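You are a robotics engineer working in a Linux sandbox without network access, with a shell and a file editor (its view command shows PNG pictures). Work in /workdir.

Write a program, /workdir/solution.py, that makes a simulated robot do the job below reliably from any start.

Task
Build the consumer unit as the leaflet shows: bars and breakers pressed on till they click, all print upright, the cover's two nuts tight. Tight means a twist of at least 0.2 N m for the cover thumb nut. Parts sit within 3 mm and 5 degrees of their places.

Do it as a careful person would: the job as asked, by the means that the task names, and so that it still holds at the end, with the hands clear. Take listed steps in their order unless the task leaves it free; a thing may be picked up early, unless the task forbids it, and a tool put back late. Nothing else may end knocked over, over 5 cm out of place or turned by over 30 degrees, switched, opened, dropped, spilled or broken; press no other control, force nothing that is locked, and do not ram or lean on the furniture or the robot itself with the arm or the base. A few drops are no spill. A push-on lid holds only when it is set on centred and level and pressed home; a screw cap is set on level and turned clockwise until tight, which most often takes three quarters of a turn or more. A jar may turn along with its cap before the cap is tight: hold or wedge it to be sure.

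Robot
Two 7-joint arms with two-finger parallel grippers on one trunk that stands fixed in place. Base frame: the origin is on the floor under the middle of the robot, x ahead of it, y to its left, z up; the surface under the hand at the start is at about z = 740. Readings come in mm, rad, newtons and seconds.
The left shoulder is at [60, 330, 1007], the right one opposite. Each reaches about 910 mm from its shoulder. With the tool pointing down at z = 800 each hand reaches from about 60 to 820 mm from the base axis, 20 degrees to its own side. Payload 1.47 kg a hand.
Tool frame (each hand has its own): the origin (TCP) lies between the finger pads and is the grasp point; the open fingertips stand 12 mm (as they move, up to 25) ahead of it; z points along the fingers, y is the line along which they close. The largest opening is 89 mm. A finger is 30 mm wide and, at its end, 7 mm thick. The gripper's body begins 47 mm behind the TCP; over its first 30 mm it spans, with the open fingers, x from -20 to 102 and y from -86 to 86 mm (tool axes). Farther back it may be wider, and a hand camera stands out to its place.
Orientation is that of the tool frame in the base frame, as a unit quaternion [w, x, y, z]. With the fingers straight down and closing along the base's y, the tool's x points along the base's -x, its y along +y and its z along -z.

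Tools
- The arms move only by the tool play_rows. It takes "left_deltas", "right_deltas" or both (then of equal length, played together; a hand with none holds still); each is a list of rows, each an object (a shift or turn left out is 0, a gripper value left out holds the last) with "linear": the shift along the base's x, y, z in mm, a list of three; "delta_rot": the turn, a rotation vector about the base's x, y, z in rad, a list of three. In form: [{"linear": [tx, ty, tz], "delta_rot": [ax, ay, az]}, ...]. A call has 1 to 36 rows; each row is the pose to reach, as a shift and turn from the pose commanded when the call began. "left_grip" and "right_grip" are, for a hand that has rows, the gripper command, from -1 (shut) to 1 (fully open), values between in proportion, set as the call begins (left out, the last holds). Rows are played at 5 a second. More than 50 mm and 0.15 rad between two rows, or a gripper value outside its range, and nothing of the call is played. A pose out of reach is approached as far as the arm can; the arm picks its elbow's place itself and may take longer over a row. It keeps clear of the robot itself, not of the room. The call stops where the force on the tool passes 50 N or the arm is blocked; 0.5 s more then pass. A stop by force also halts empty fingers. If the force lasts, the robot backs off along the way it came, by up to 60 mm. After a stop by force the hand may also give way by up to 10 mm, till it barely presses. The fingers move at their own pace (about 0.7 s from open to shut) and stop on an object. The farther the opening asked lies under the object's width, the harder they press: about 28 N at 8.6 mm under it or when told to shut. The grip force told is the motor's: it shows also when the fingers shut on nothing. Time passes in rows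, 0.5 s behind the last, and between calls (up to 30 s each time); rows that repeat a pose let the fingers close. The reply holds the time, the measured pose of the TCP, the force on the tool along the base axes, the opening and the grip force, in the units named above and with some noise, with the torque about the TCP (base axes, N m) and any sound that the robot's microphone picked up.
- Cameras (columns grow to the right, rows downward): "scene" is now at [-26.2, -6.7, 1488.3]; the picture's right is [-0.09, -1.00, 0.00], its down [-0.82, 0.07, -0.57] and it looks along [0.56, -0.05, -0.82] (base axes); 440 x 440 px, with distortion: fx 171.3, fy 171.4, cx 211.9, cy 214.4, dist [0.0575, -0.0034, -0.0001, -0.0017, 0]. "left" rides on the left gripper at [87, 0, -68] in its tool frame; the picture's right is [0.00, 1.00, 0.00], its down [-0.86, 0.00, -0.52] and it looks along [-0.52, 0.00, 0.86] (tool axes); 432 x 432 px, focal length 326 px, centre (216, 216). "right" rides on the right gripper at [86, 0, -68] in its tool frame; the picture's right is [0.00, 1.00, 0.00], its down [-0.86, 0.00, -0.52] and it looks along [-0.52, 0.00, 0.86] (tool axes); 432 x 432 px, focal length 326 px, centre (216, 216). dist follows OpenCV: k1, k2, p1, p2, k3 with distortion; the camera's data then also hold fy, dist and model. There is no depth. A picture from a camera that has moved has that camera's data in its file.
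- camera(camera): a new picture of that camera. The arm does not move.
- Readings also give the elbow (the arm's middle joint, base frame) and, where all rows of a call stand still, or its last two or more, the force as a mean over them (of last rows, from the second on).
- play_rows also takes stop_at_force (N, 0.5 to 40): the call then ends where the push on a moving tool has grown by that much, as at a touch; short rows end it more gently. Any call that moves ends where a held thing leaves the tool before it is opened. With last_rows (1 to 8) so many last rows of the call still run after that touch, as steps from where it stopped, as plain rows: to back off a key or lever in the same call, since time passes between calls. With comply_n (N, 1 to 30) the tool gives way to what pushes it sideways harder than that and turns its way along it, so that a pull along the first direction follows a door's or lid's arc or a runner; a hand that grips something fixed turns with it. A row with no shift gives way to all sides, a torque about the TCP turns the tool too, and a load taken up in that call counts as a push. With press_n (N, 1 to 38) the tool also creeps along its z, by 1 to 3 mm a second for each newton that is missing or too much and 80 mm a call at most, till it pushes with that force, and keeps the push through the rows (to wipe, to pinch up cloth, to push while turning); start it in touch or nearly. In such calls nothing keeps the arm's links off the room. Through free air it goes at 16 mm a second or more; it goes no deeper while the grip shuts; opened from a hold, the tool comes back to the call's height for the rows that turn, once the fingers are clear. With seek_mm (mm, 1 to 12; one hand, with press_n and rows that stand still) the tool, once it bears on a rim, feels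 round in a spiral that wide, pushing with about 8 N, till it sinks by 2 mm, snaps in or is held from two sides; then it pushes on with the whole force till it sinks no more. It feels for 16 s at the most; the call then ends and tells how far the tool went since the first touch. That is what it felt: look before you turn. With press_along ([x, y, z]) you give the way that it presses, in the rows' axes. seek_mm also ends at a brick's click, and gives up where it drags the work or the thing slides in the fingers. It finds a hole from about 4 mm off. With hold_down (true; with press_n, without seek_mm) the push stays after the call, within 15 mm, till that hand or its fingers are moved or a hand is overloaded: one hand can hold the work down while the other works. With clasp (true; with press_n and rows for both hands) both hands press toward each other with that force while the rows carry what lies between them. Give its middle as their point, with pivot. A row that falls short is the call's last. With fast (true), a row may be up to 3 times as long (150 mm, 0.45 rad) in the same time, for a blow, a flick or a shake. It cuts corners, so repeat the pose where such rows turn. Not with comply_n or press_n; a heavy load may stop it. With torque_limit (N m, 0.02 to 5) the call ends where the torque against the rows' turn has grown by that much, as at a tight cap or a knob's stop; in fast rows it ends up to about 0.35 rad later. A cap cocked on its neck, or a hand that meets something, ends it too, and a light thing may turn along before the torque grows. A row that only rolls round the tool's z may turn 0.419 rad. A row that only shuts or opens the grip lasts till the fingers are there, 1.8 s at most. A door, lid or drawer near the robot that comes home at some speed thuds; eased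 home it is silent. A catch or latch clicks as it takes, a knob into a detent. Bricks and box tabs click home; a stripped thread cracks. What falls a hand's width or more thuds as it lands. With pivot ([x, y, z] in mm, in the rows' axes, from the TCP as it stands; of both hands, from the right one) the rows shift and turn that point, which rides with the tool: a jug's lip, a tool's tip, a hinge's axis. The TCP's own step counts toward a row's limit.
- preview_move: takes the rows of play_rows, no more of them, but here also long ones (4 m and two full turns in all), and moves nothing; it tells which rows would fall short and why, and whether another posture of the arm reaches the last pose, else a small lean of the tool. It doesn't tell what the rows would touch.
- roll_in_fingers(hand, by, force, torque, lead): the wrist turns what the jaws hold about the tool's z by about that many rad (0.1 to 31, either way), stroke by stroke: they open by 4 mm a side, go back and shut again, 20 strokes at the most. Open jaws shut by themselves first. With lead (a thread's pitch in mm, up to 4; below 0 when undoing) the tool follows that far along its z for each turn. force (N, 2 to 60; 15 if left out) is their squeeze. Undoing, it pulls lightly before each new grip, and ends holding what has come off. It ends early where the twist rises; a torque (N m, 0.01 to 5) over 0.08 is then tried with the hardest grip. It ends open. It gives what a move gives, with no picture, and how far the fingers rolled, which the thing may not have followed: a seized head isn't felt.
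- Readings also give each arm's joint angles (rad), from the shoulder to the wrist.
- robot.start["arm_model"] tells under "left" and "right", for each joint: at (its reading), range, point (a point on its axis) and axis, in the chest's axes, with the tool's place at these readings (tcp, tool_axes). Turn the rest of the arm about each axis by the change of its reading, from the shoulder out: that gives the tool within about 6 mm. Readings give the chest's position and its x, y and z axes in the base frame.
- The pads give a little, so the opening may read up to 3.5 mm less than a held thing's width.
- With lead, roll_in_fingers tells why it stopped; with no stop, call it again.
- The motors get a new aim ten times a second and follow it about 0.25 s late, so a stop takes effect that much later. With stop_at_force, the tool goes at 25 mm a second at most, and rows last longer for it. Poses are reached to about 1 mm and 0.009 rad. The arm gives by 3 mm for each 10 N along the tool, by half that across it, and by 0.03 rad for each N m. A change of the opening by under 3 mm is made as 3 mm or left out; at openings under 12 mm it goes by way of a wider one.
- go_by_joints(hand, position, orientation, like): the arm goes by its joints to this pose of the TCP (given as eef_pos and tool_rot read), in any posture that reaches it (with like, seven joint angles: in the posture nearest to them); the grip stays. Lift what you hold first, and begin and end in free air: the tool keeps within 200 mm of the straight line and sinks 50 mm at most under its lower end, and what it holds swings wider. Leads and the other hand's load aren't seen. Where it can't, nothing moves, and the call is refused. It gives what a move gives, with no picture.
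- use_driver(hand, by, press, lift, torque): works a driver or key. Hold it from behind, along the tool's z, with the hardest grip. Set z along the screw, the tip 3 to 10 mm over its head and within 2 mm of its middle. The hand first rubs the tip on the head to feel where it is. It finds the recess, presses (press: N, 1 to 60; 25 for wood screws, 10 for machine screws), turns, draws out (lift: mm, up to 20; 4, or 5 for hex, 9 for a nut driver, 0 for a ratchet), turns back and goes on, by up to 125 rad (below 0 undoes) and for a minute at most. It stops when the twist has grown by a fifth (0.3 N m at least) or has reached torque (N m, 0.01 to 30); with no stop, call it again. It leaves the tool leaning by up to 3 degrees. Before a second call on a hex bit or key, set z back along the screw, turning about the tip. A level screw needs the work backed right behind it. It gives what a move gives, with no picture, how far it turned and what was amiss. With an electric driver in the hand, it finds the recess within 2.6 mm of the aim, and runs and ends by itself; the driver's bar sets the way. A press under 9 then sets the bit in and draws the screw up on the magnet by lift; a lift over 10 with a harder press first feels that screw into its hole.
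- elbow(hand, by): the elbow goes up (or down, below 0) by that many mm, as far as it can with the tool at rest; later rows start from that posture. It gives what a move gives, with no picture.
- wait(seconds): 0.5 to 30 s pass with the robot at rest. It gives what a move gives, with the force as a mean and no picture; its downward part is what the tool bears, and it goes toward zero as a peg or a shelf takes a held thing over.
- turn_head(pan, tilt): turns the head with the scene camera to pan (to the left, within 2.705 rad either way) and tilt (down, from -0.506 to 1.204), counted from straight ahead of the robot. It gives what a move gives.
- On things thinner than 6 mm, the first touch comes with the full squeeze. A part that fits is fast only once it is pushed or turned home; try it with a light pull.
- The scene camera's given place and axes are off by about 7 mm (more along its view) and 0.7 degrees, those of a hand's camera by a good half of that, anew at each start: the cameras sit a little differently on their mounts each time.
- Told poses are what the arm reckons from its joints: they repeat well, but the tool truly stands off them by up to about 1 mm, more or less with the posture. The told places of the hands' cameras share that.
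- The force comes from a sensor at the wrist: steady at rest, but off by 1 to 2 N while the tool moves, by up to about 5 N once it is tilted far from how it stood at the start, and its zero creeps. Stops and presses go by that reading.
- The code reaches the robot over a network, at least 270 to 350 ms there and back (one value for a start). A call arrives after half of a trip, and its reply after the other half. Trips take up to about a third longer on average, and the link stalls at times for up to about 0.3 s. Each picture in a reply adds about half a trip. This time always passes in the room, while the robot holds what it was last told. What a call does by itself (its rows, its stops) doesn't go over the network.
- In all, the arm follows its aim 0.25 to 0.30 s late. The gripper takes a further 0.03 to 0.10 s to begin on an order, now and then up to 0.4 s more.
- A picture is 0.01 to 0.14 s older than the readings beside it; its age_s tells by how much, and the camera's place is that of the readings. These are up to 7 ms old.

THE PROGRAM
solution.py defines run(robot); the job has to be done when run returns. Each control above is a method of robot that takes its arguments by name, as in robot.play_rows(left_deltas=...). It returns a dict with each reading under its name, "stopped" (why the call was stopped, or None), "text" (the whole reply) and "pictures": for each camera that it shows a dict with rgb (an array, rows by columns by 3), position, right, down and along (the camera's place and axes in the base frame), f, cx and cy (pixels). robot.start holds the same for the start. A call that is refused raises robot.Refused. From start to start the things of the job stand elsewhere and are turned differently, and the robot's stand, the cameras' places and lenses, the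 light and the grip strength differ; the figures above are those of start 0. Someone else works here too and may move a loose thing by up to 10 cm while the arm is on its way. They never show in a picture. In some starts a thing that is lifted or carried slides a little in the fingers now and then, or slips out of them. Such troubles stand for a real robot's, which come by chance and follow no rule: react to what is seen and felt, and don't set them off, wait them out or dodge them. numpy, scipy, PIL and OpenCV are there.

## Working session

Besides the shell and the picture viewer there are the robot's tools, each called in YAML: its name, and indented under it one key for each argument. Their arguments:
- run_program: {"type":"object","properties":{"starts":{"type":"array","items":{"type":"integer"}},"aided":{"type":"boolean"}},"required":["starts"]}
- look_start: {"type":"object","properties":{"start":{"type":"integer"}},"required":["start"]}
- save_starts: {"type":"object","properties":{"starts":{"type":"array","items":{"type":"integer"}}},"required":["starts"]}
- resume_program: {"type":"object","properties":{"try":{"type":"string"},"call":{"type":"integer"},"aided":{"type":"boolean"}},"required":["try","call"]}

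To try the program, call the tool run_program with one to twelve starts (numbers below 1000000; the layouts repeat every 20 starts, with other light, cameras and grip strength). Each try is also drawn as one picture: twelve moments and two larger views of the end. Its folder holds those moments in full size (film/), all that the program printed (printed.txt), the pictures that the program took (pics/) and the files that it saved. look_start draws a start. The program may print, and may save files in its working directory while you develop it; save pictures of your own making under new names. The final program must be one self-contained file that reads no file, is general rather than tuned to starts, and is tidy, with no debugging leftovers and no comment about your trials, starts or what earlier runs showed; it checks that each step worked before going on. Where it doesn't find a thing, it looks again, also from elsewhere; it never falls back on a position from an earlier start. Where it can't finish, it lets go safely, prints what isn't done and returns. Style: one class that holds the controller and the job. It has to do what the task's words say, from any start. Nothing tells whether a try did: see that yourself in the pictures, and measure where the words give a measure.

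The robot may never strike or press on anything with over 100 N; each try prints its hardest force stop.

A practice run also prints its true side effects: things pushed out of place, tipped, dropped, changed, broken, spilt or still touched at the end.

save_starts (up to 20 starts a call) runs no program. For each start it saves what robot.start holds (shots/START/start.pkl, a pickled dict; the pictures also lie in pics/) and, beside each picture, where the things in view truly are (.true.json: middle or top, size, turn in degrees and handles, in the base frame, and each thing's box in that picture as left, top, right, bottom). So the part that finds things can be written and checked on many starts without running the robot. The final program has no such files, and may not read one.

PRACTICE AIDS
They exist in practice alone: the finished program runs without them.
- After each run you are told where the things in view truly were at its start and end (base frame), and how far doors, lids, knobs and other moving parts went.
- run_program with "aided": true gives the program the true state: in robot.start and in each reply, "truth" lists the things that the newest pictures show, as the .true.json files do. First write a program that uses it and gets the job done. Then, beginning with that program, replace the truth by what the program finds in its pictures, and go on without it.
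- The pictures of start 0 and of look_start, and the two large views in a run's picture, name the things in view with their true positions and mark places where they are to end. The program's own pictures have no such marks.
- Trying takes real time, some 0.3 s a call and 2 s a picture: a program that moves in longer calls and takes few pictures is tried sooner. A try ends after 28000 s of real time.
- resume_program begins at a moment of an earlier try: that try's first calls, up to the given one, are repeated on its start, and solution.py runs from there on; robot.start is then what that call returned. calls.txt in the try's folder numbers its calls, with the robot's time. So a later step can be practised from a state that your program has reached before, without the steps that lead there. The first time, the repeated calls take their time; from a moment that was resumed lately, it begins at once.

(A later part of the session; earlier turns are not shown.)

```bash
cd /workdir && ls && wc -l src/* && cat mk.sh && ls dev
```

```text
__pycache__
dev
mk.sh
pics
runs
shots
solution.py
src
start0
v
   174 src/p1_geometry.py
   277 src/p2_models.py
   317 src/p3_motion.py
   258 src/p4_vision.py
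   358 src/p5_search.py
   176 src/p6_plan.py
   394 src/p7_job.py
  1954 total
#!/bin/sh
# mk.sh [final]: assemble solution.py from src/ (with the dev hooks unless "final")
cd /workdir
cat src/p*.py > solution.py
[ "$1" = final ] || cat dev/hooks.py >> solution.py
python -m py_compile solution.py && wc -l solution.py
base.py
basedet.py
cal2.py
cams17.pkl
det.py
dg.sh
e1.py
e2.py
e3.py
e4.py
e5.py
e6.py
e7.py
ed.py
fing.py
fing2.py
flip.py
flip2.py
hist.py
hooks.py
hooks2.py
hooks3.py
hooks3_lean.txt
insp.py
kin.py
lay.py
lg.sh
lookscore.py
mb.pkl
mb.py
mb2.py
mc.py
meas.py
mm.py
mont.py
nutcol.py
nutdet.py
off.py
picks.py
postures.pkl
pr.sh
rect.py
seats.py
sh.py
survscore.py
t1.py
t10.py
t11.py
t12.py
t13.py
t2.py
t3.py
t4.py
t5.py
t6.py
t7.py
t8.py
t9.py
tilts.py
tr.py
vt.py
```

```bash
cd /workdir && cat src/p1* src/p2*
```

```text
"""Builds the consumer unit: three bars, seven modules, the cover and its two nuts.

Every thing is modelled as a few boxes. The same model serves to find it in the
hand cameras' pictures, to measure its pose from its edges, to choose grasps and
to keep the arms clear of it. Lengths are in mm, angles in rad; a pose is a 4x4
matrix, and a box is the 4x4 map of the cube [-1, 1]^3.
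"""
import contextlib
import functools
import itertools
from types import SimpleNamespace

import cv2
import numpy as np
from scipy.optimize import linear_sum_assignment
from scipy.spatial.transform import Rotation

cv2.setNumThreads(1)

X, Y, Z = np.eye(3)
HANDS = ("left", "right")
OTHER = {"left": "right", "right": "left"}


# ---------------------------------------------------------------- geometry

def dot(a, b):
    return np.sum(a * b, axis=-1)


def length(v):
    return np.linalg.norm(v, axis=-1)


def unit(v):
    return v / np.maximum(length(v), 1e-12)[..., None]


def turn(axis, angle):
    """Rotation matrices about unit axes; both arguments broadcast."""
    angle = np.asarray(angle, float)[..., None, None]
    cross = np.cross(np.asarray(axis, float)[..., None, :], -np.eye(3))
    return np.eye(3) + np.sin(angle) * cross + (1 - np.cos(angle)) * (cross @ cross)


def turn_vector(rotation):
    return Rotation.from_matrix(rotation).as_rotvec()


def squared(matrix):
    """The rotation nearest to a matrix."""
    u, _, v = np.linalg.svd(matrix)
    return u @ v


def rotate(rotation, v):
    return (rotation @ np.asarray(v, float)[..., None])[..., 0]


def frame(rotation=np.eye(3), position=(0, 0, 0)):
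    rotation, position = np.asarray(rotation, float), np.asarray(position, float)
    pose = np.zeros(np.broadcast_shapes(rotation.shape[:-2], position.shape[:-1]) + (4, 4))
    pose[..., :3, :3], pose[..., :3, 3], pose[..., 3, 3] = rotation, position, 1
    return pose


def shift(v):
    return frame(position=v)


def spin(axis, angle, about=(0, 0, 0)):
    """The pose change that turns about an axis through a point."""
    rotation = turn(axis, angle)
    return frame(rotation, about - rotate(rotation, about))


def place(pose, points):
    return rotate(pose[..., :3, :3], points) + pose[..., :3, 3]


def inverse(pose):
    return np.linalg.inv(pose)


def apart(a, b, point=(0, 0, 0)):
    """How far two poses put a point apart, and the angle between them."""
    return length(place(a, point) - place(b, point)), length(turn_vector(a[:3, :3] @ b[:3, :3].T))


def angle_about(axis, p, q):
    """The turn about an axis that brings p toward q."""
    return np.arctan2(dot(axis, np.cross(p, q)), dot(p, q) - dot(axis, p) * dot(axis, q))


def angles_for(h, axis, p, value):
    """The two turns of p about an axis after which h . p equals a value (NaN if none)."""
    fixed = dot(h, axis) * dot(axis, p)
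    a, b = dot(h, p) - fixed, dot(h, np.cross(axis, p))
    cosine = (value - fixed) / np.maximum(np.hypot(a, b), 1e-9)
    spread = np.where(abs(cosine) <= 1, np.arccos(np.clip(cosine, -1, 1)), np.nan)
    return np.arctan2(b, a) + np.stack([spread, -spread])


def box(x0, x1, y0, y1, z0, z1):
    low, high = np.array([x0, y0, z0], float), np.array([x1, y1, z1], float)
    return frame(np.diag(abs(high - low) / 2), (low + high) / 2)


def beam(a, b, half_width, half_thickness, side=X, overhang=0.0):
    """Boxes that run from a to b, with their width as nearly along `side` as can be."""
    a, b = np.asarray(a, float), np.asarray(b, float)
    along = unit(b - a)
    normal = unit(np.cross(along, side) + 1e-6)
    columns = [np.cross(normal, along) * half_width, normal * half_thickness,
               (b - a) / 2 + along * overhang]
    return frame(np.stack(columns, -1), (a + b) / 2)


def extent(boxes):
    """Half the size of the boxes along the axes of the frame they are given in."""
    return abs(boxes[..., :3, :3]).sum(-1)


def lowest(boxes):
    return (boxes[..., 2, 3] - extent(boxes)[..., 2]).min(-1)


def separation(a, b):
    """A lower bound on the distance of paired boxes; below zero they overlap."""
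    edges_a, edges_b = a[:, :3, :3], b[:, :3, :3]
    axes_a, axes_b = unit(edges_a.swapaxes(1, 2)), unit(edges_b.swapaxes(1, 2))
    crossed = np.cross(axes_a[:, :, None], axes_b[:, None]).reshape(-1, 9, 3)
    axes = np.concatenate([axes_a, axes_b, unit(crossed + 1e-9)], 1)
    between = abs(axes @ (b[:, :3, 3:] - a[:, :3, 3:]))[..., 0]
    return (between - abs(axes @ edges_a).sum(-1) - abs(axes @ edges_b).sum(-1)).max(-1)


def clearance(movers, obstacles, cap=20.0):
    """For each set of boxes (..., n, 4, 4), its distance from the obstacles, up to a cap."""
    sets = movers.reshape((-1,) + movers.shape[-3:])
    result = np.full(len(sets), float(cap))
    centres, halves = obstacles[:, :3, 3].astype("f4"), extent(obstacles).astype("f4")
    for first in range(0, len(sets), 64):
        chunk = sets[first:first + 64]
        own_centres, own_halves = chunk[..., :3, 3].astype("f4"), extent(chunk).astype("f4")
        near = np.ones(chunk.shape[:2] + (len(obstacles),), bool)
        for k in range(3):
            near &= (abs(own_centres[..., k, None] - centres[:, k])
                     < own_halves[..., k, None] + halves[:, k] + cap)
        i, j, k = np.nonzero(near)
        if len(i):
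            np.minimum.at(result, first + i, separation(chunk[i, j], obstacles[k]))
    return result.reshape(movers.shape[:-3])


def hidden(points, eye, boxes, skin=0.25):
    """Which points have a box between them and the eye; the boxes' outer skin is clear."""
    if not len(points):
        return np.zeros(0, bool)
    middle = points.mean(0)
    sight = eye - middle
    offsets = boxes[:, :3, 3] - middle
    nearest = np.clip(offsets @ sight / (sight @ sight), 0, 1)[:, None] * sight
    boxes = boxes[length(offsets - nearest) < length(extent(boxes)) + length(points - middle).max()]
    into = inverse(boxes).astype("f4")
    bound = np.maximum(1 - skin / np.linalg.norm(boxes[:, :3, :3], axis=1), 0.01)[..., None].astype("f4")
    start = into[:, :3, :3] @ points.T.astype("f4") + into[:, :3, 3:]
    way = place(into, eye).astype("f4")[..., None] - start
    way[way == 0] = 1e-9
    a, b = (-bound - start) / way, (bound - start) / way
    enter, leave = np.minimum(a, b).max(1), np.maximum(a, b).min(1)
    return ((leave > np.maximum(enter, 0)) & (enter < 1)).any(0)


# ---------------------------------------------------------------- models

# The ranges of hue (degrees), saturation and brightness in which each material shows.
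COLOURS = {
    "white": ((-180, 180), (0, 0.15), (0.35, 9)), "black": ((10, 60), (0, 0.36), (0, 0.38)),
    "hole": ((-180, 180), (0, 1), (0, 0.37)), "wood": ((32, 42), (0.22, 0.4), (0.45, 1.1)),
    "red": ((-6, 12), (0.42, 1), (0.25, 9)), "orange": ((19, 27), (0.48, 1), (0.25, 9)),
    "yellow": ((42, 51), (0.45, 1), (0.35, 9)), "brass": ((34, 58), (0.44, 1), (0.25, 9)),
    "green": ((85, 145), (0.25, 1), (0.15, 9)), "blue": ((215, 240), (0.25, 1), (0.2, 9)),
    "purple": ((262, 300), (0.2, 1), (0.2, 9)), "glint": ((50, 70), (0.14, 0.6), (0.95, 9)),
}
UPRIGHT = [np.eye(3)]
ON_A_SIDE = list(turn(Y, [np.pi / 2, -np.pi / 2]))
ON_AN_END = list(turn(X, [np.pi / 2, -np.pi / 2]))
ANYHOW = (UPRIGHT + ON_A_SIDE + ON_AN_END + [turn(X, np.pi)]
          + [turn(Y, np.arccos(1 - k / 25)) @ turn(Z, 2.4 * k) for k in np.arange(0.5, 50)])
FULL_OPENING = 88.9


def ring(centre, axis, radius, count=16):
    """Points on a circle and its direction at each."""
    spokes = rotate(turn(axis, np.arange(count) * 2 * np.pi / count), np.roll(axis, 1))
    return centre + radius * spokes, np.cross(axis, spokes)


def line(a, b, count):
    """Points on a straight edge and its direction at each."""
    points = np.linspace(a, b, count)
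    return points, np.tile(unit(points[-1] - points[0]), (count, 1))


def make_shape(parts, rests, step, marks=(), box_edges=True, **traits):
    """Samples the visible edges and faces of a union of (material, box) parts.

    A later part covers an earlier one, and parts 1 mm thin are only paint. `marks` are
    further edges and `rests` the rotations in which the thing can lie on the table.
    Its traits are: `pinches`, the (box, axis) pairs that it may be gripped across;
    `slides`, sideways offsets of the fingers there; `yaws`, the range in which it may be
    turned on the table; `twins`, in how many turns it fits its place; and `entry`, the
    height above its place from which it passes close by other things.
    """
    boxes = np.array([b for _, b in parts])
    materials = np.array(["air"] + [m for m, _ in parts])
    into = inverse(boxes)[:, None]

    def material_at(points):
        inside = (abs(place(into, points)) <= 1).all(-1)
        return materials[(inside * np.arange(1, len(boxes) + 1)[:, None]).max(0)]

    def spread(half):
        count = max(1, round(2 * length(half) / step))
        return ((np.arange(count) + 0.5) / count * 2 - 1)[:, None] * half

    def inset(half):
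        span = max(length(half) - 1.8, 0)
        return np.linspace(-span, span, 2 + int(span / step))[:, None] * unit(half)

    edges, faces = list(marks), []
    for material, b in parts:
        centre = b[:3, 3]
        for k in range(3):
            u, v, w = np.roll(b[:3, :3].T, k, axis=0)
            for su, sv in itertools.product((-1, 1), repeat=2):
                points = centre + su * u + sv * v + spread(w)
                around = np.array([material_at(points + 0.3 * (i * unit(u) + j * unit(v)))
                                   for i, j in ((1, 1), (1, -1), (-1, -1), (-1, 1))])
                air = (around == "air").sum(0)
                mixed = ((around != "air") & (around != material)).any(0)
                points = points[(air == 3) | (mixed & (air > 0))]
                if box_edges:
                    edges.append((points, np.tile(unit(w), (len(points), 1))))
            for side in (w, -w):
                points = centre + side + (inset(u)[:, None] + inset(v)).reshape(-1, 3)
                points = points[(material_at(points + 0.3 * unit(side)) == "air")
                                & (material_at(points - 0.3 * unit(side)) == material)]
                if min(length(u), length(v)) > 2.2 and (material in COLOURS or material == "paint"):
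                    faces.append((points, np.tile(unit(side), (len(points), 1)),
                                  np.full(len(points), material, "U8")))
    edge_points, edge_ways = map(np.concatenate, zip(*edges))
    distinct = np.sort(np.unique(np.round(edge_points, 1), axis=0, return_index=True)[1])
    face_points, face_normals, face_materials = map(np.concatenate, zip(*faces))
    volumes = abs(np.linalg.det(boxes))
    solid = np.array([np.linalg.norm(b[:3, :3], axis=0).min() > 0.51 for b in boxes])
    return SimpleNamespace(
        **{"slides": [0], "yaws": (-np.pi, np.pi), "twins": 1, **traits},
        parts=parts, boxes=boxes[solid], rests=rests, box_edges=box_edges, grasps=None,
        centre=volumes @ boxes[:, :3, 3] / volumes.sum(), radius=length(edge_points[:, :2]).max(),
        edges=edge_points[distinct], edge_ways=edge_ways[distinct],
        faces=face_points, normals=face_normals, materials=face_materials)


def module_shape(width):
    """A breaker or switch: x across the rail's slot, the toggle toward -y, z up."""
    w = width / 2
    body, nose = box(-w, w, -40, 40, 5, 44), box(-w, w, -22.5, 22.5, 44, 62)
    parts = [("white", body), ("white", nose),
             ("white", box(-w, w, -40, -18.5, 0, 5)), ("white", box(-w, w, 18.5, 40, 0, 5)),
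             ("paint", box(2.5 - w, w - 2.5, -21, -10, 62, 70)),
             ("paint", box(0.8 - w, w - 0.8, 4, 21.7, 61, 62))]
    return make_shape(parts, UPRIGHT + ON_A_SIDE + ON_AN_END, 3.0, entry=25, pinches=[
        (nose, 1), (body, 1), (body, 0),
        (box(-w, w, -40, -23, 0, 44), 2), (box(-w, w, 23, 40, 0, 44), 2)])


def terminal_shape():
    body = box(-40, 40, -7, 7, 0, 16)
    parts = [("paint", body), ("metal", box(-34, 34, -4, 4, 16, 25))]
    screws = [ring(np.array([x, 0, 27]), Z, 2.85, 10) for x in np.arange(-27.5, 28, 11)]
    return make_shape(parts, UPRIGHT + ON_AN_END[:1], 3.0, screws, twins=2, entry=12,
                      pinches=[(body, 1), (body, 0), (box(-34, 34, -4, 4, 0, 27), 2)])


def busbar_shape():
    body = box(-80, 80, -6, 6, 0, 20)
    teeth = [("copper", box(x - 4.5, x + 4.5, -3, 3, 20, 27)) for x in range(-72, 73, 18)]
    return make_shape([("paint", body)] + teeth, UPRIGHT + ON_AN_END[:1], 3.0, twins=2, entry=12,
                      pinches=[(body, 1), (box(-76, 76, -5, 5, 0, 27), 2)])


def nut_shape():
    parts = [("brass", box(-12.2, 12.2, -4.6, 4.6, 0, 16)), ("brass", box(-4.6, 4.6, -12.2, 12.2, 0, 16)),
             ("brass", box(-9.2, 9.2, -9.2, 9.2, 0, 16)), ("hole", box(-2.3, 2.3, -2.3, 2.3, 15, 16))]
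    rings = [ring(15.6 * Z, Z, 12.8, 28), ring(0.5 * Z, Z, 12.8, 28), ring(16 * Z, Z, 3, 10)]
    sides = [line((x, 0, 2), (x, 0, 14), 7) for x in (-12.8, 12.8)]
    across = box(-NUT_WIDTH / 2, NUT_WIDTH / 2, -1.5, 1.5, 5.5, NUT_HEIGHT)
    return make_shape(parts, UPRIGHT, 3.0, rings + sides, box_edges=False, yaws=(0, 0), twins=8, entry=11,
                      slides=[-10, 0, 10], pinches=[(spin(Z, k * np.pi / 8) @ across, 0) for k in range(8)])


def cover_shape():
    ribs = [box(-80, 80, y - 6, y + 6, 3, 21) for y in (42, -58)]
    parts = [("white", box(-118, 118, 15.5, 100, 0, 3)), ("white", box(-118, 118, -100, -31.5, 0, 3)),
             ("white", box(-118, -82, -31.5, 15.5, 0, 3)), ("white", box(82, 118, -31.5, 15.5, 0, 3)),
             ("yellow", box(-75, 75, -89, -77, 2, 3))] + [("grey", rib) for rib in ribs]
    rings = [ring(np.array([x, 0, 3]), Z, 4, 10) for x in (-STUD_X, STUD_X)]
    return make_shape(parts, UPRIGHT, 5.0, rings, entry=28, pinches=[(ribs[0], 1)])


def base_shape(added=()):
    """The base and the parts added to it: x runs toward the main switch, y toward the terminal bars."""
    parts = [("white", box(-115, 115, -97, 97, 0, 3)), ("metal", box(-81.8, 81.8, -25.5, 9.5, 11.2, 12.3))]
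    rings = []
    for s in (-1, 1):
        parts += [("white", box(-118, 118, s * 97, s * 100, 0, RIM)),
                  ("white", box(s * 115, s * 118, -97, 97, 0, RIM)),
                  ("black", box(s * 81.8, s * 86.4, -27.5, 11.5, 3, 29.5)),
                  ("black", box(s * 80.8, s * 83.3, -64.7, -48.8, 3, 11.7)),
                  ("black", box(s * 67, s * 80.8, -64.7, -62.2, 3, 11.7))]
        for x in (-52, 52):
            parts.append(("black", box(x + s * 40.8, x + s * 43.3, 47.8, 68.2, 3, 11.7)))
            parts += [("black", box(x + s * 27, x + s * 40.8, y, y + 2.5, 3, 11.7)) for y in (47.8, 65.7)]
        rings += [ring(np.array([x, s * y, 28]), Y, 12) for x in (-70, 0, 70) for y in (97, 100.4)]
    for name, kind in KINDS.items():
        if name in BARS:
            x, y, half = kind.seat[0], kind.seat[1], (80, 6) if name == "busbar" else (40, 7)
            parts.append((kind.paint, box(x - half[0], x + half[0], y - half[1], y + half[1], 2.3, 3.3)))
        elif name in MODULES:
            x, half = kind.seat[0], 17 if kind.shape == "double" else 8
            parts.append((kind.paint, box(x - half, x + half, -6.7, 3.9, 12, 13)))
    shape = make_shape(parts + list(added), UPRIGHT, 6.0, rings)
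    posts = [box(x - r, x + r, -r, r, 3, top) for x in (-STUD_X, STUD_X) for r, top in ((5.3, RIM), (3, STUD_TOP))]
    shape.boxes = np.concatenate([shape.boxes, posts])
    return shape


def leaflet_shape():
    """A board that faces the robot and leans back over its foot, with bare table before it."""
    parts = [("wood", box(-260, 260, -125, -100, -0.9, 0)), ("foot", box(-210, 210, -94, 96.5, 0, 2)),
             ("white", beam((0, -95, 1), (0, 93, 264), 210, 1))]
    parts += [("wood", box(s * 215, s * 260, -100, 0, -0.9, 0)) for s in (-1, 1)]
    marks = [line((-208, -96.5, 1), (208, -96.5, 1), 50)]
    for x in (-210.3, 210.3):
        marks += [line((x, -90, 2), (x, 94, 2), 20), line((x, -93, 6), (x, 90, 262), 30)]
    return make_shape(parts, UPRIGHT, 12.0, marks, box_edges=False, yaws=(-2.6, -0.5))


def finger_tip(opening):
    """How far the fingertips stand ahead of the TCP."""
    return np.sqrt(55 ** 2 - (opening / 2 - 9) ** 2) - 29.2


def finger_outline(opening):
    """The edges that the fully open fingers show their camera, in the tool's frame."""
    w, lines = opening / 2, []
    for s in (-1, 1):
        lines += [line((16, s * (w + 3), 9.5), (16, s * (w + 6), 9.5), 6),
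                  line((16, s * (w + 6.7), 7.5), (16, s * (w + 6.7), -2.5), 10),
                  line((-10, s * w, 10.85), (10, s * w, 10.85), 12),
                  line((-14.6, s * w, 6), (-14.6, s * w, -14), 14)]
    return tuple(map(np.concatenate, zip(*lines)))


def gripper_boxes(opening):
    """The gripper in its tool frame: two pads first, then the rest from front to back."""
    w, tip = opening / 2, finger_tip(opening)
    elbow_y, elbow_z = 52 + 0.7 * w, -44 - 0.013 * w * w
    sides = [[box(-15, 15, s * w, s * (w + 7), tip - 42, tip),
              box(-8, 8, s * (w + 7), s * (w + 14.5), tip - 42, tip - 9),
              box(-14, 14, s * (w + 1), s * (w + 20), -50, tip - 40),
              beam((0, s * (w + 14), tip - 46), (0, s * elbow_y, elbow_z), 11, 7, overhang=3)] for s in (-1, 1)]
    return np.array([b for pair in zip(*sides) for b in pair] + [
        box(-25, 33, -55, 55, -100, -47), box(-9, 9, -elbow_y - 4, elbow_y + 4, -90, elbow_z),
        box(74, 110, -15, 15, -101, -66), box(33, 80, -7, 7, -128, -90), box(-58, -25, -22, 22, -123, -81),
        box(-39, 39, -53, 53, -150, -100), box(-43, 43, -43, 43, -200, -150)])


def make_grasps(shape):
    """Tool poses in a shape's frame at which the pads bear well on one of its pinches.

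    Grasps of one group differ only a little in where they take hold.
    """
    def grid(u, v, inset, spacing, most):
        rows = []
        for half in (u, v):
            span = max(length(half) - inset, 0)
            count = min(2 * round(span / spacing) + 1, most)
            rows.append(np.linspace(-span, span, count)[:, None] * unit(half) * (count > 1))
        return (rows[0][:, None] + rows[1]).reshape(-1, 3)

    found, turns = [], np.arange(24) * np.pi / 12
    for b, k in shape.pinches:
        closing, u, v = np.roll(b[:3, :3].T, -k, axis=0)
        width, area = 2 * length(closing), 4 * length(u) * length(v)
        tips, spots = b[:3, 3] + grid(u, v, 1.5, 3.7, 15), b[:3, 3] + grid(u, v, 0.8, 1.6, 61)
        boxes = gripper_boxes(width + 0.6)
        for y, angle, slide in itertools.product((unit(closing), -unit(closing)), turns, shape.slides):
            z = turn(y, angle) @ unit(u)
            axes = np.stack([np.cross(y, z), y, z], 1)
            tools = frame(axes, tips + slide * axes[:, 0] - finger_tip(width) * z)
            local = (spots - tips[:, None]) @ axes
            on_pad = (abs(local[..., 0] - slide) < 15) & (local[..., 2] < 0) & (local[..., 2] > -36)
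            bearing = np.minimum(on_pad.mean(1) * area / min(area, 260), 1)
            keep = bearing > 0.4
            keep[keep] = ((clearance(tools[keep, None] @ boxes[:2], shape.boxes, 1) > 0.1)
                          & (clearance(tools[keep, None] @ boxes[2:], shape.boxes, 3) > 2))
            contacts = on_pad[keep] @ spots / on_pad[keep].sum(1)[:, None]
            lever = length(np.cross(contacts - shape.centre, y))
            costs = 2 * (1 - bearing[keep]) ** 2 + (lever / 45) ** 2 + (abs(slide) / 20) ** 2
            groups = 1000 * len(found) + np.round(contacts / 28) @ (100, 10, 1)
            found.append((tools[keep], np.full(keep.sum(), width), contacts, costs, groups))
    fields = ("tools", "widths", "contacts", "costs", "groups")
    return SimpleNamespace(**dict(zip(fields, map(np.concatenate, zip(*found)))))


def subset(grasps, index):
    return SimpleNamespace(**{field: values[[index]] for field, values in vars(grasps).items()})


RIM, STUD_X, STUD_TOP = 54.0, 101.0, 73.0
NOSE_TOP, THREAD_TOP, NUT_WIDTH, NUT_HEIGHT = 69.8, 63.0, 26.4, 16.0
BARS = ("busbar", "earth bar", "neutral bar")
MODULES = ("main switch", "earth leakage module", "hob breaker", "oven breaker",
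           "socket breaker", "fridge breaker", "light breaker")
NUTS = ("first nut", "second nut")
PARTS = BARS + MODULES + ("cover",) + NUTS

# Every thing's shape, the colour of its painted faces and its place in the base's frame.
KINDS = {name: SimpleNamespace(shape=shape, paint=paint, seat=seat and np.array(seat, float))
         for name, shape, paint, seat in [
    ("leaflet", "leaflet", None, None),
    ("base", "base", None, None),
    ("busbar", "busbar", "orange", (0, -55.5, 3)),
    ("earth bar", "terminal", "green", (52, 58, 3)),
    ("neutral bar", "terminal", "blue", (-52, 58, 3)),
    ("main switch", "double", "red", (63, -8, 7.8)),
    ("earth leakage module", "double", "yellow", (27, -8, 7.8)),
    ("hob breaker", "single", "black", (0, -8, 7.8)),
    ("oven breaker", "single", "purple", (-18, -8, 7.8)),
    ("socket breaker", "single", "blue", (-36, -8, 7.8)),
    ("fridge breaker", "single", "orange", (-54, -8, 7.8)),
    ("light breaker", "single", "green", (-72, -8, 7.8)),
    ("cover", "cover", None, (0, 0, RIM)),
    ("first nut", "nut", None, (STUD_X, 0, THREAD_TOP)),
    ("second nut", "nut", None, (-STUD_X, 0, THREAD_TOP)),
]}
```

```bash
cd /workdir && cat src/p3*
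```

```text
# ---------------------------------------------------------------- the robot and the job

TABLE = 740.0
CAMERA = frame(turn(Y, -0.543) @ turn(Z, np.pi / 2), (86.3, 0, -67.4))
WORKSPACE = ((150, -780), (1150, 700))
SURVEYS = ((0, 0, 0.0), (-20, 60, 0.3), (-50, -70, 0.05), (30, 110, -0.15))   # shifts of the viewpoints, and lean
HALF_TURN = spin(Z, np.pi)
NO_BOXES = np.zeros((0, 4, 4))
STAND_OFF = 76.0      # from this far back, the camera looks straight at what is to be gripped
CARRY_HEIGHT = 92.0   # above the table, this clears everything but the leaflet
HAND_OVER_COST = 2.5
GIVE = 0.25           # mm that a hand gives way sideways for each newton
TIGHT = 0.26          # N m; what the nuts need, and a margin for the reading
STROKE = 1.36         # how far the fingers can turn a nut without meeting the modules

# How far a pose may be off, along and about three axes, when it is fitted to a picture.
ON_TABLE = (30, 30, 1e-3, 1e-5, 1e-5, 0.5)
NEAR_TABLE = (30, 30, 0.1, 1e-5, 1e-5, 0.5)
IN_HAND = (8, 0.03, 8, 0.001, 0.25, 0.001)
IN_SEAT = (2, 2, 5, 0.1, 0.1, 0.05)
IN_THE_AIR = (5, 5, 5, 0.1, 0.1, 0.1)
TUMBLED = (10, 10, 10, 0.3, 0.3, 0.3)
CLOSING_IN = (8, 5, 3, 2, 2)   # pixels within which edges are sought, round by round
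GOOD_FIT, FAIR_FIT, POOR_FIT = 0.45, 0.3, 0.2
ROUGH_FIT = 0.08   # enough while the cameras are not yet calibrated


class Builder:
    """Drives both arms through the job. A step that fails raises RuntimeError."""

    def __init__(self, robot):
        self.robot, self.state = robot, robot.start
        self.arms = {hand: self.read_arm(robot.start, hand) for hand in HANDS}
        self.shapes = {
            "single": module_shape(17.6), "double": module_shape(35.6), "terminal": terminal_shape(),
            "busbar": busbar_shape(), "nut": nut_shape(), "cover": cover_shape(),
            "base": base_shape(), "leaflet": leaflet_shape()}
        self.table = TABLE
        self.mount = {hand: CAMERA for hand in HANDS}       # each camera's pose on its gripper
        self.gains = {hand: np.ones(3) for hand in HANDS}   # each camera's white balance
        self.poses = {}     # the things that rest on the table
        self.held = {}      # hand -> name, pose in the tool's frame, grasp
        self.lost = {}      # where things were before they went missing
        self.placed = {}    # parts that are in their places but not yet fast -> their poses in the base's frame
        self.done = []
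        self.missed = []   # grasps that have failed on the present part
        self.calibrated = False
        self.spots = []     # places where the table has been seen to carry something
        self.ruled_out = []   # places where a close look has not found what was sought
        self.surveys = itertools.cycle(SURVEYS)
        self.clicked = set()
        self.unsure = False   # whether it is time to look everything over
        self.random = np.random.default_rng(0)

    # ------------------------------------------------------------ the arms' model

    @staticmethod
    def read_arm(start, hand):
        model = start["arm_model"][hand]
        chest = frame(np.transpose(start["chest axes"]), start["chest position"])
        axes, points = unit(rotate(chest[:3, :3], model["axis"])), place(chest, model["point"])
        wrist_end = points[6] + axes[6] * dot(points[5] - points[6], axes[6])
        links = {2: beam(points[1], points[3], 70, 60, axes[3], 50),
                 3: beam(points[3], points[4], 70, 55, axes[3], 45),
                 5: beam(points[5], wrist_end, 70, 50, axes[5], 45)}
        return SimpleNamespace(
            at=np.array(model["at"]), limits=np.array(model["range"]), axes=axes, points=points, links=links,
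            tool=chest @ frame(squared(np.transpose(model["tool_axes"])), model["tcp"]))

    def joint_motion(self, hand, joint, change):
        return spin(self.arms[hand].axes[joint], change, self.arms[hand].points[joint])

    def forward(self, hand, postures):
        """The tool's pose and the links' boxes at joint angles."""
        arm, motion, links = self.arms[hand], np.eye(4), []
        for joint in range(7):
            motion = motion @ self.joint_motion(hand, joint, postures[..., joint] - arm.at[joint])
            if joint in arm.links:
                links.append(motion @ arm.links[joint])
        return motion @ arm.tool, np.stack(links, -3)

    def postures(self, hand, tools):
        """The joint angles that reach each tool pose, for many angles of the last joint."""
        arm = self.arms[hand]
        w, shoulder, elbow, wrist = arm.axes, arm.points[0], arm.points[3], arm.points[4]
        upper, fore = elbow - shoulder, wrist - elbow
        d7 = np.linspace(*arm.limits[6], 64) - arm.at[6]
        motion = (tools @ inverse(arm.tool))[:, None] @ self.joint_motion(hand, 6, -d7)
        v = rotate(motion[..., :3, :3].swapaxes(-1, -2), shoulder - motion[..., :3, 3]) - wrist
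        d4 = angles_for(upper, w[3], fore, (dot(v, v) - upper @ upper - fore @ fore) / 2)
        d4 = d4[int(upper @ np.cross(w[3], fore) > 0)]
        u = place(self.joint_motion(hand, 3, -d4), shoulder) - wrist
        d6 = angles_for(w[4], w[5], v, dot(w[4], u))
        d5 = angle_about(w[4], rotate(turn(w[5], d6), v), u)
        rest = motion[..., :3, :3] @ (turn(w[3], d4) @ turn(w[4], d5) @ turn(w[5], d6)).swapaxes(-1, -2)
        third = rotate(rest, w[2])
        d2 = angles_for(w[0], w[1], w[2], dot(w[0], third))
        d1 = angle_about(w[0], rotate(turn(w[1], d2), w[2]), third)
        second = rotate(turn(w[1], -d2), rotate(turn(w[0], -d1), rotate(rest, w[1])))
        changes = np.stack(np.broadcast_arrays(d1, d2, angle_about(w[2], w[1], second), d4, d5, d6, d7), -1)
        middle = arm.limits.mean(1)
        angles = (arm.at + changes - middle + np.pi) % (2 * np.pi) - np.pi + middle
        return np.moveaxis(angles, 2, 0).reshape(len(tools), -1, 7)

    def strain(self, hand, postures):
        """A posture's cost: near its limits, stretched out or with the elbow swung aside."""
        limits = self.arms[hand].limits
        margin = np.minimum(postures - limits[:, 0], limits[:, 1] - postures)
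        cost = (10 * (np.maximum(0.5 - margin, 0) ** 2).sum(-1) + 8 * np.maximum(0.95 - postures[..., 3], 0) ** 2
                + 0.5 * postures[..., 2] ** 2 + 0.2 * postures[..., 4] ** 2)
        return np.where(margin.min(-1) > 0.15, cost, np.inf)

    @staticmethod
    def bent_back(postures, tools):
        """Whether the wrist is bent back with the tool nearly level, which go_by_joints does not keep to."""
        return (postures[..., 5] < 0) & (tools[..., 2, 2] > -0.28)

    def reach(self, hand, tools, hovers=None):
        """The cost of reaching each tool pose straight from its hover, and the posture there."""
        costs, chosen, now = [np.zeros(0)], [np.zeros((0, 7))], self.joints(hand)
        obstacles = self.obstacles()
        for first in range(0, len(tools), 40):
            postures = self.postures(hand, tools[first:first + 40])
            cost = self.strain(hand, postures) + 0.03 * np.nan_to_num((postures - now) ** 2).sum(-1)
            cost[self.bent_back(postures, tools[first:first + 40, None])] = np.inf
            best = np.arange(len(cost)), cost.argmin(1)
            cost, posture = cost[best], np.nan_to_num(postures[best])
            cost[clearance(self.forward(hand, posture)[1], obstacles, 12) < 10] = np.inf
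            if hovers is not None:
                postures = self.postures(hand, hovers[first:first + 40])
                change = np.nan_to_num((postures - posture[:, None]) ** 2).sum(-1)
                extra = np.where(change < 1.5, 0.3 * self.strain(hand, postures) + change, np.inf)
                extra[self.bent_back(postures, hovers[first:first + 40, None])] = np.inf
                best = best[0], extra.argmin(1)
                cost, posture = cost + extra[best], np.nan_to_num(postures[best])
            costs.append(cost)
            chosen.append(posture)
        return np.concatenate(costs), np.concatenate(chosen)

    # ------------------------------------------------------------ what is where

    def tool(self, hand):
        quaternion = np.roll(self.state[hand + "_tool_rot"], -1)
        return frame(Rotation.from_quat(quaternion).as_matrix(), self.state[hand + "_eef_pos"])

    def joints(self, hand):
        return np.array(self.state[hand + "_joint angles"], float)

    def width(self, hand):
        return self.state[hand + "_width"]

    def force(self, hand):
        return np.array(self.state.get(hand + "_mean force") or self.state[hand + "_force"], float)

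    def shape(self, name):
        return self.shapes[KINDS[name].shape]

    def hand_boxes(self, hand):
        """The gripper and what it holds, in the tool's frame."""
        boxes = gripper_boxes(self.width(hand))
        if hand not in self.held:
            return boxes
        return np.concatenate([boxes, self.held[hand].pose @ self.shape(self.held[hand].name).boxes])

    def arm_boxes(self, hand, postures):
        tools, links = self.forward(hand, postures)
        return np.concatenate([tools[..., None, :, :] @ self.hand_boxes(hand), links], -3)

    def solids(self, *without):
        """The boxes of the things at rest."""
        poses = dict(self.poses)
        if "base" in poses:
            poses.update({name: poses["base"] @ seat for name, seat in self.placed.items()})
        return np.concatenate([NO_BOXES] + [pose @ self.shape(name).boxes
                                            for name, pose in poses.items() if name not in without])

    def obstacles(self, *without):
        """The table and the things on it; for what is not found yet, all the room it could take."""
        boxes = [box(-200, 1500, -1200, 1200, self.table - 100, self.table + STUD_TOP * bool(self.lost))]
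        if "leaflet" in self.poses:
            boxes.append(self.poses["leaflet"] @ beam((0, -95, 1), (0, 93, 264), 216, 7, overhang=6))
        else:
            boxes.append(box(600, 1500, -1200, 1200, self.table, self.table + 270))
        return np.concatenate([boxes, self.solids(*without)])

    # ------------------------------------------------------------ moving

    def command(self, control, **arguments):
        """Calls one of the robot's controls and tells why it was stopped, if it was."""
        self.state = getattr(self.robot, control)(**arguments)
        if any(line.startswith("heard") and ("snap" in line or "click" in line)
               for line in self.state["text"].splitlines()):
            self.clicked.add(self.next_part())
        self.check_grips()
        return self.state["stopped"]

    def nudge(self, hand, way, swing=(0, 0, 0), step=30.0, roll=0.12, delay=0, hold=0, **options):
        """Shifts and turns the tool along a straight line, with still rows before and after."""
        way, swing = np.asarray(way, float), np.asarray(swing, float)
        count = int(np.clip(np.ceil(max(length(way) / step, length(swing) / roll)), 1, 36 - delay - hold))
        rows = [{"linear": (share * way).tolist(), "delta_rot": (share * swing).tolist()}
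                for share in np.clip(np.arange(1 - delay, count + hold + 1) / count, 0, 1)]
        return self.command("play_rows", **{hand + "_deltas": rows}, **options)

    def glide(self, hand, goal, gain=1.0, **options):
        now = self.tool(hand)
        way, swing = goal[:3, 3] - now[:3, 3], turn_vector(goal[:3, :3] @ now[:3, :3].T)
        return self.nudge(hand, gain * way, gain * swing, **options)

    def settle(self, hand, goal, point=(0, 0, 0), within=0.35):
        """Corrects the tool's pose till a point that rides with it is at its goal."""
        for _ in range(5):
            distance, angle = apart(self.tool(hand), goal, point)
            if distance < within and angle < 0.02 * within:
                break
            self.glide(hand, goal, 1.0 if distance > 2 else 0.8, step=10, hold=1)
        if apart(self.tool(hand), goal, point)[0] > 2.5:
            raise RuntimeError("the hand does not get to its place")

    @staticmethod
    def grip(hand, opening):
        return {hand + "_grip": float(np.clip(2 * opening / FULL_OPENING - 1, -1, 1))}

    def open_to(self, hand, opening):
        self.nudge(hand, (0, 0, 0), **self.grip(hand, opening))

    def grips(self, hand, grasp):
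        """Whether the fingers stand at a grasp's width, less what the pads give."""
        return abs(self.width(hand) - grasp.widths[0] + 1) < 3

    def check_grips(self):
        """Raises if a part has left the fingers, and notes where to look for it."""
        for hand, held in list(self.held.items()):
            if self.width(hand) < 3:
                self.lost[held.name] = self.tool(hand)[:3, 3]
                del self.held[hand]
                raise RuntimeError("it slipped out of the fingers")

    def route(self, hand, goal):
        """Postures by way of which the arm gets to a goal clear of everything."""
        start, limits = self.joints(hand), self.arms[hand].limits
        obstacles = np.concatenate([self.obstacles(), self.arm_boxes(OTHER[hand], self.joints(OTHER[hand]))])

        def room(postures):
            return clearance(self.arm_boxes(hand, postures), obstacles, 20)

        def clear(a, b):
            path = np.linspace(a, b, int(abs(b - a).max() / 0.05) + 3)
            allowed = np.minimum(ends[0] + 40 * length(path - start), ends[1] + 40 * length(path - goal))
            return (room(path) > np.minimum(allowed, 18) - 2).all()

        ends = room(np.array([start, goal]))
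        if ends[1] < 1:
            raise RuntimeError("there is no room for the arm")
        if clear(start, goal):
            return [goal]
        detours = self.random.normal((0, -0.2, 0, 0, 0, 0, 0), (0.25, 0.2, 0.1, 0.25, 0.1, 0.3, 0.1), (90, 7))
        vias = start + self.random.choice((0, 0.5, 1), (90, 1)) * (goal - start) + detours
        vias = np.clip(vias[np.argsort(length(detours))], limits[:, 0] + 0.2, limits[:, 1] - 0.2)
        leaving, arriving = [], []
        for via in vias[(room(vias) > 18) & ~self.bent_back(vias, self.forward(hand, vias)[0])]:
            out, back = clear(start, via), clear(via, goal)
            if out and back:
                return [via, goal]
            leaving += [via] * int(out)
            arriving += [via] * int(back)
        for a, b in itertools.product(leaving[:8], arriving[:8]):
            if clear(a, b):
                return [a, b, goal]
        raise RuntimeError("there is no clear way for the arm")

    def swing(self, hand, goal, tool=None, splits=3):
        """Goes straight in joint space, in legs along which the tool stays near a straight line."""
        path = np.linspace(self.joints(hand), goal, 9)
        tools = self.forward(hand, path)[0]
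        tool, points = tools[-1] if tool is None else tool, tools[:, :3, 3]
        straight = (length(points - np.linspace(points[0], points[-1], 9)).max() < 150
                    and points[:, 2].min() > points[[0, -1], 2].min() - 35)
        if straight or not splits:
            try:
                stopped = self.command(
                    "go_by_joints", hand=hand, position=tool[:3, 3].tolist(), like=goal.tolist(),
                    orientation=np.roll(Rotation.from_matrix(tool[:3, :3]).as_quat(), 1).tolist())
                if stopped:
                    raise RuntimeError(f"the arm was stopped: {stopped}")
                return
            except self.robot.Refused:
                if not splits:
                    raise
        self.swing(hand, path[4], None, splits - 1)
        self.swing(hand, goal, tool, splits - 1)

    def travel(self, hand, posture, tool=None, make_way=True):
        """Takes an arm through free air to a posture, after the other one has made way."""
        other = OTHER[hand]
        path = self.arm_boxes(hand, np.linspace(self.joints(hand), posture, 8))
        if make_way and clearance(path, self.arm_boxes(other, self.joints(other)), 70).min() < 70:
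            self.park(other)
        *vias, goal = self.route(hand, posture)
        for via in vias:
            self.swing(hand, via)
        self.swing(hand, goal, tool)

    def go_to(self, hand, tool, onward=None, make_way=True):
        """Travels to a tool pose, in a posture from which the arm can glide on to another."""
        cost, posture = self.reach(hand, tool[None]) if onward is None else self.reach(hand, onward[None], tool[None])
        if not np.isfinite(cost[0]):
            raise RuntimeError("a pose is out of reach")
        self.travel(hand, posture[0], tool, make_way)

    def park(self, hand):
        side = 1 if hand == "left" else -1
        tool = frame(turn(Z, 0.5 * side) @ turn(X, np.pi), (360, 470 * side, self.table + 300))
        if apart(self.tool(hand), tool)[0] > 20:
            self.go_to(hand, tool, make_way=False)
```

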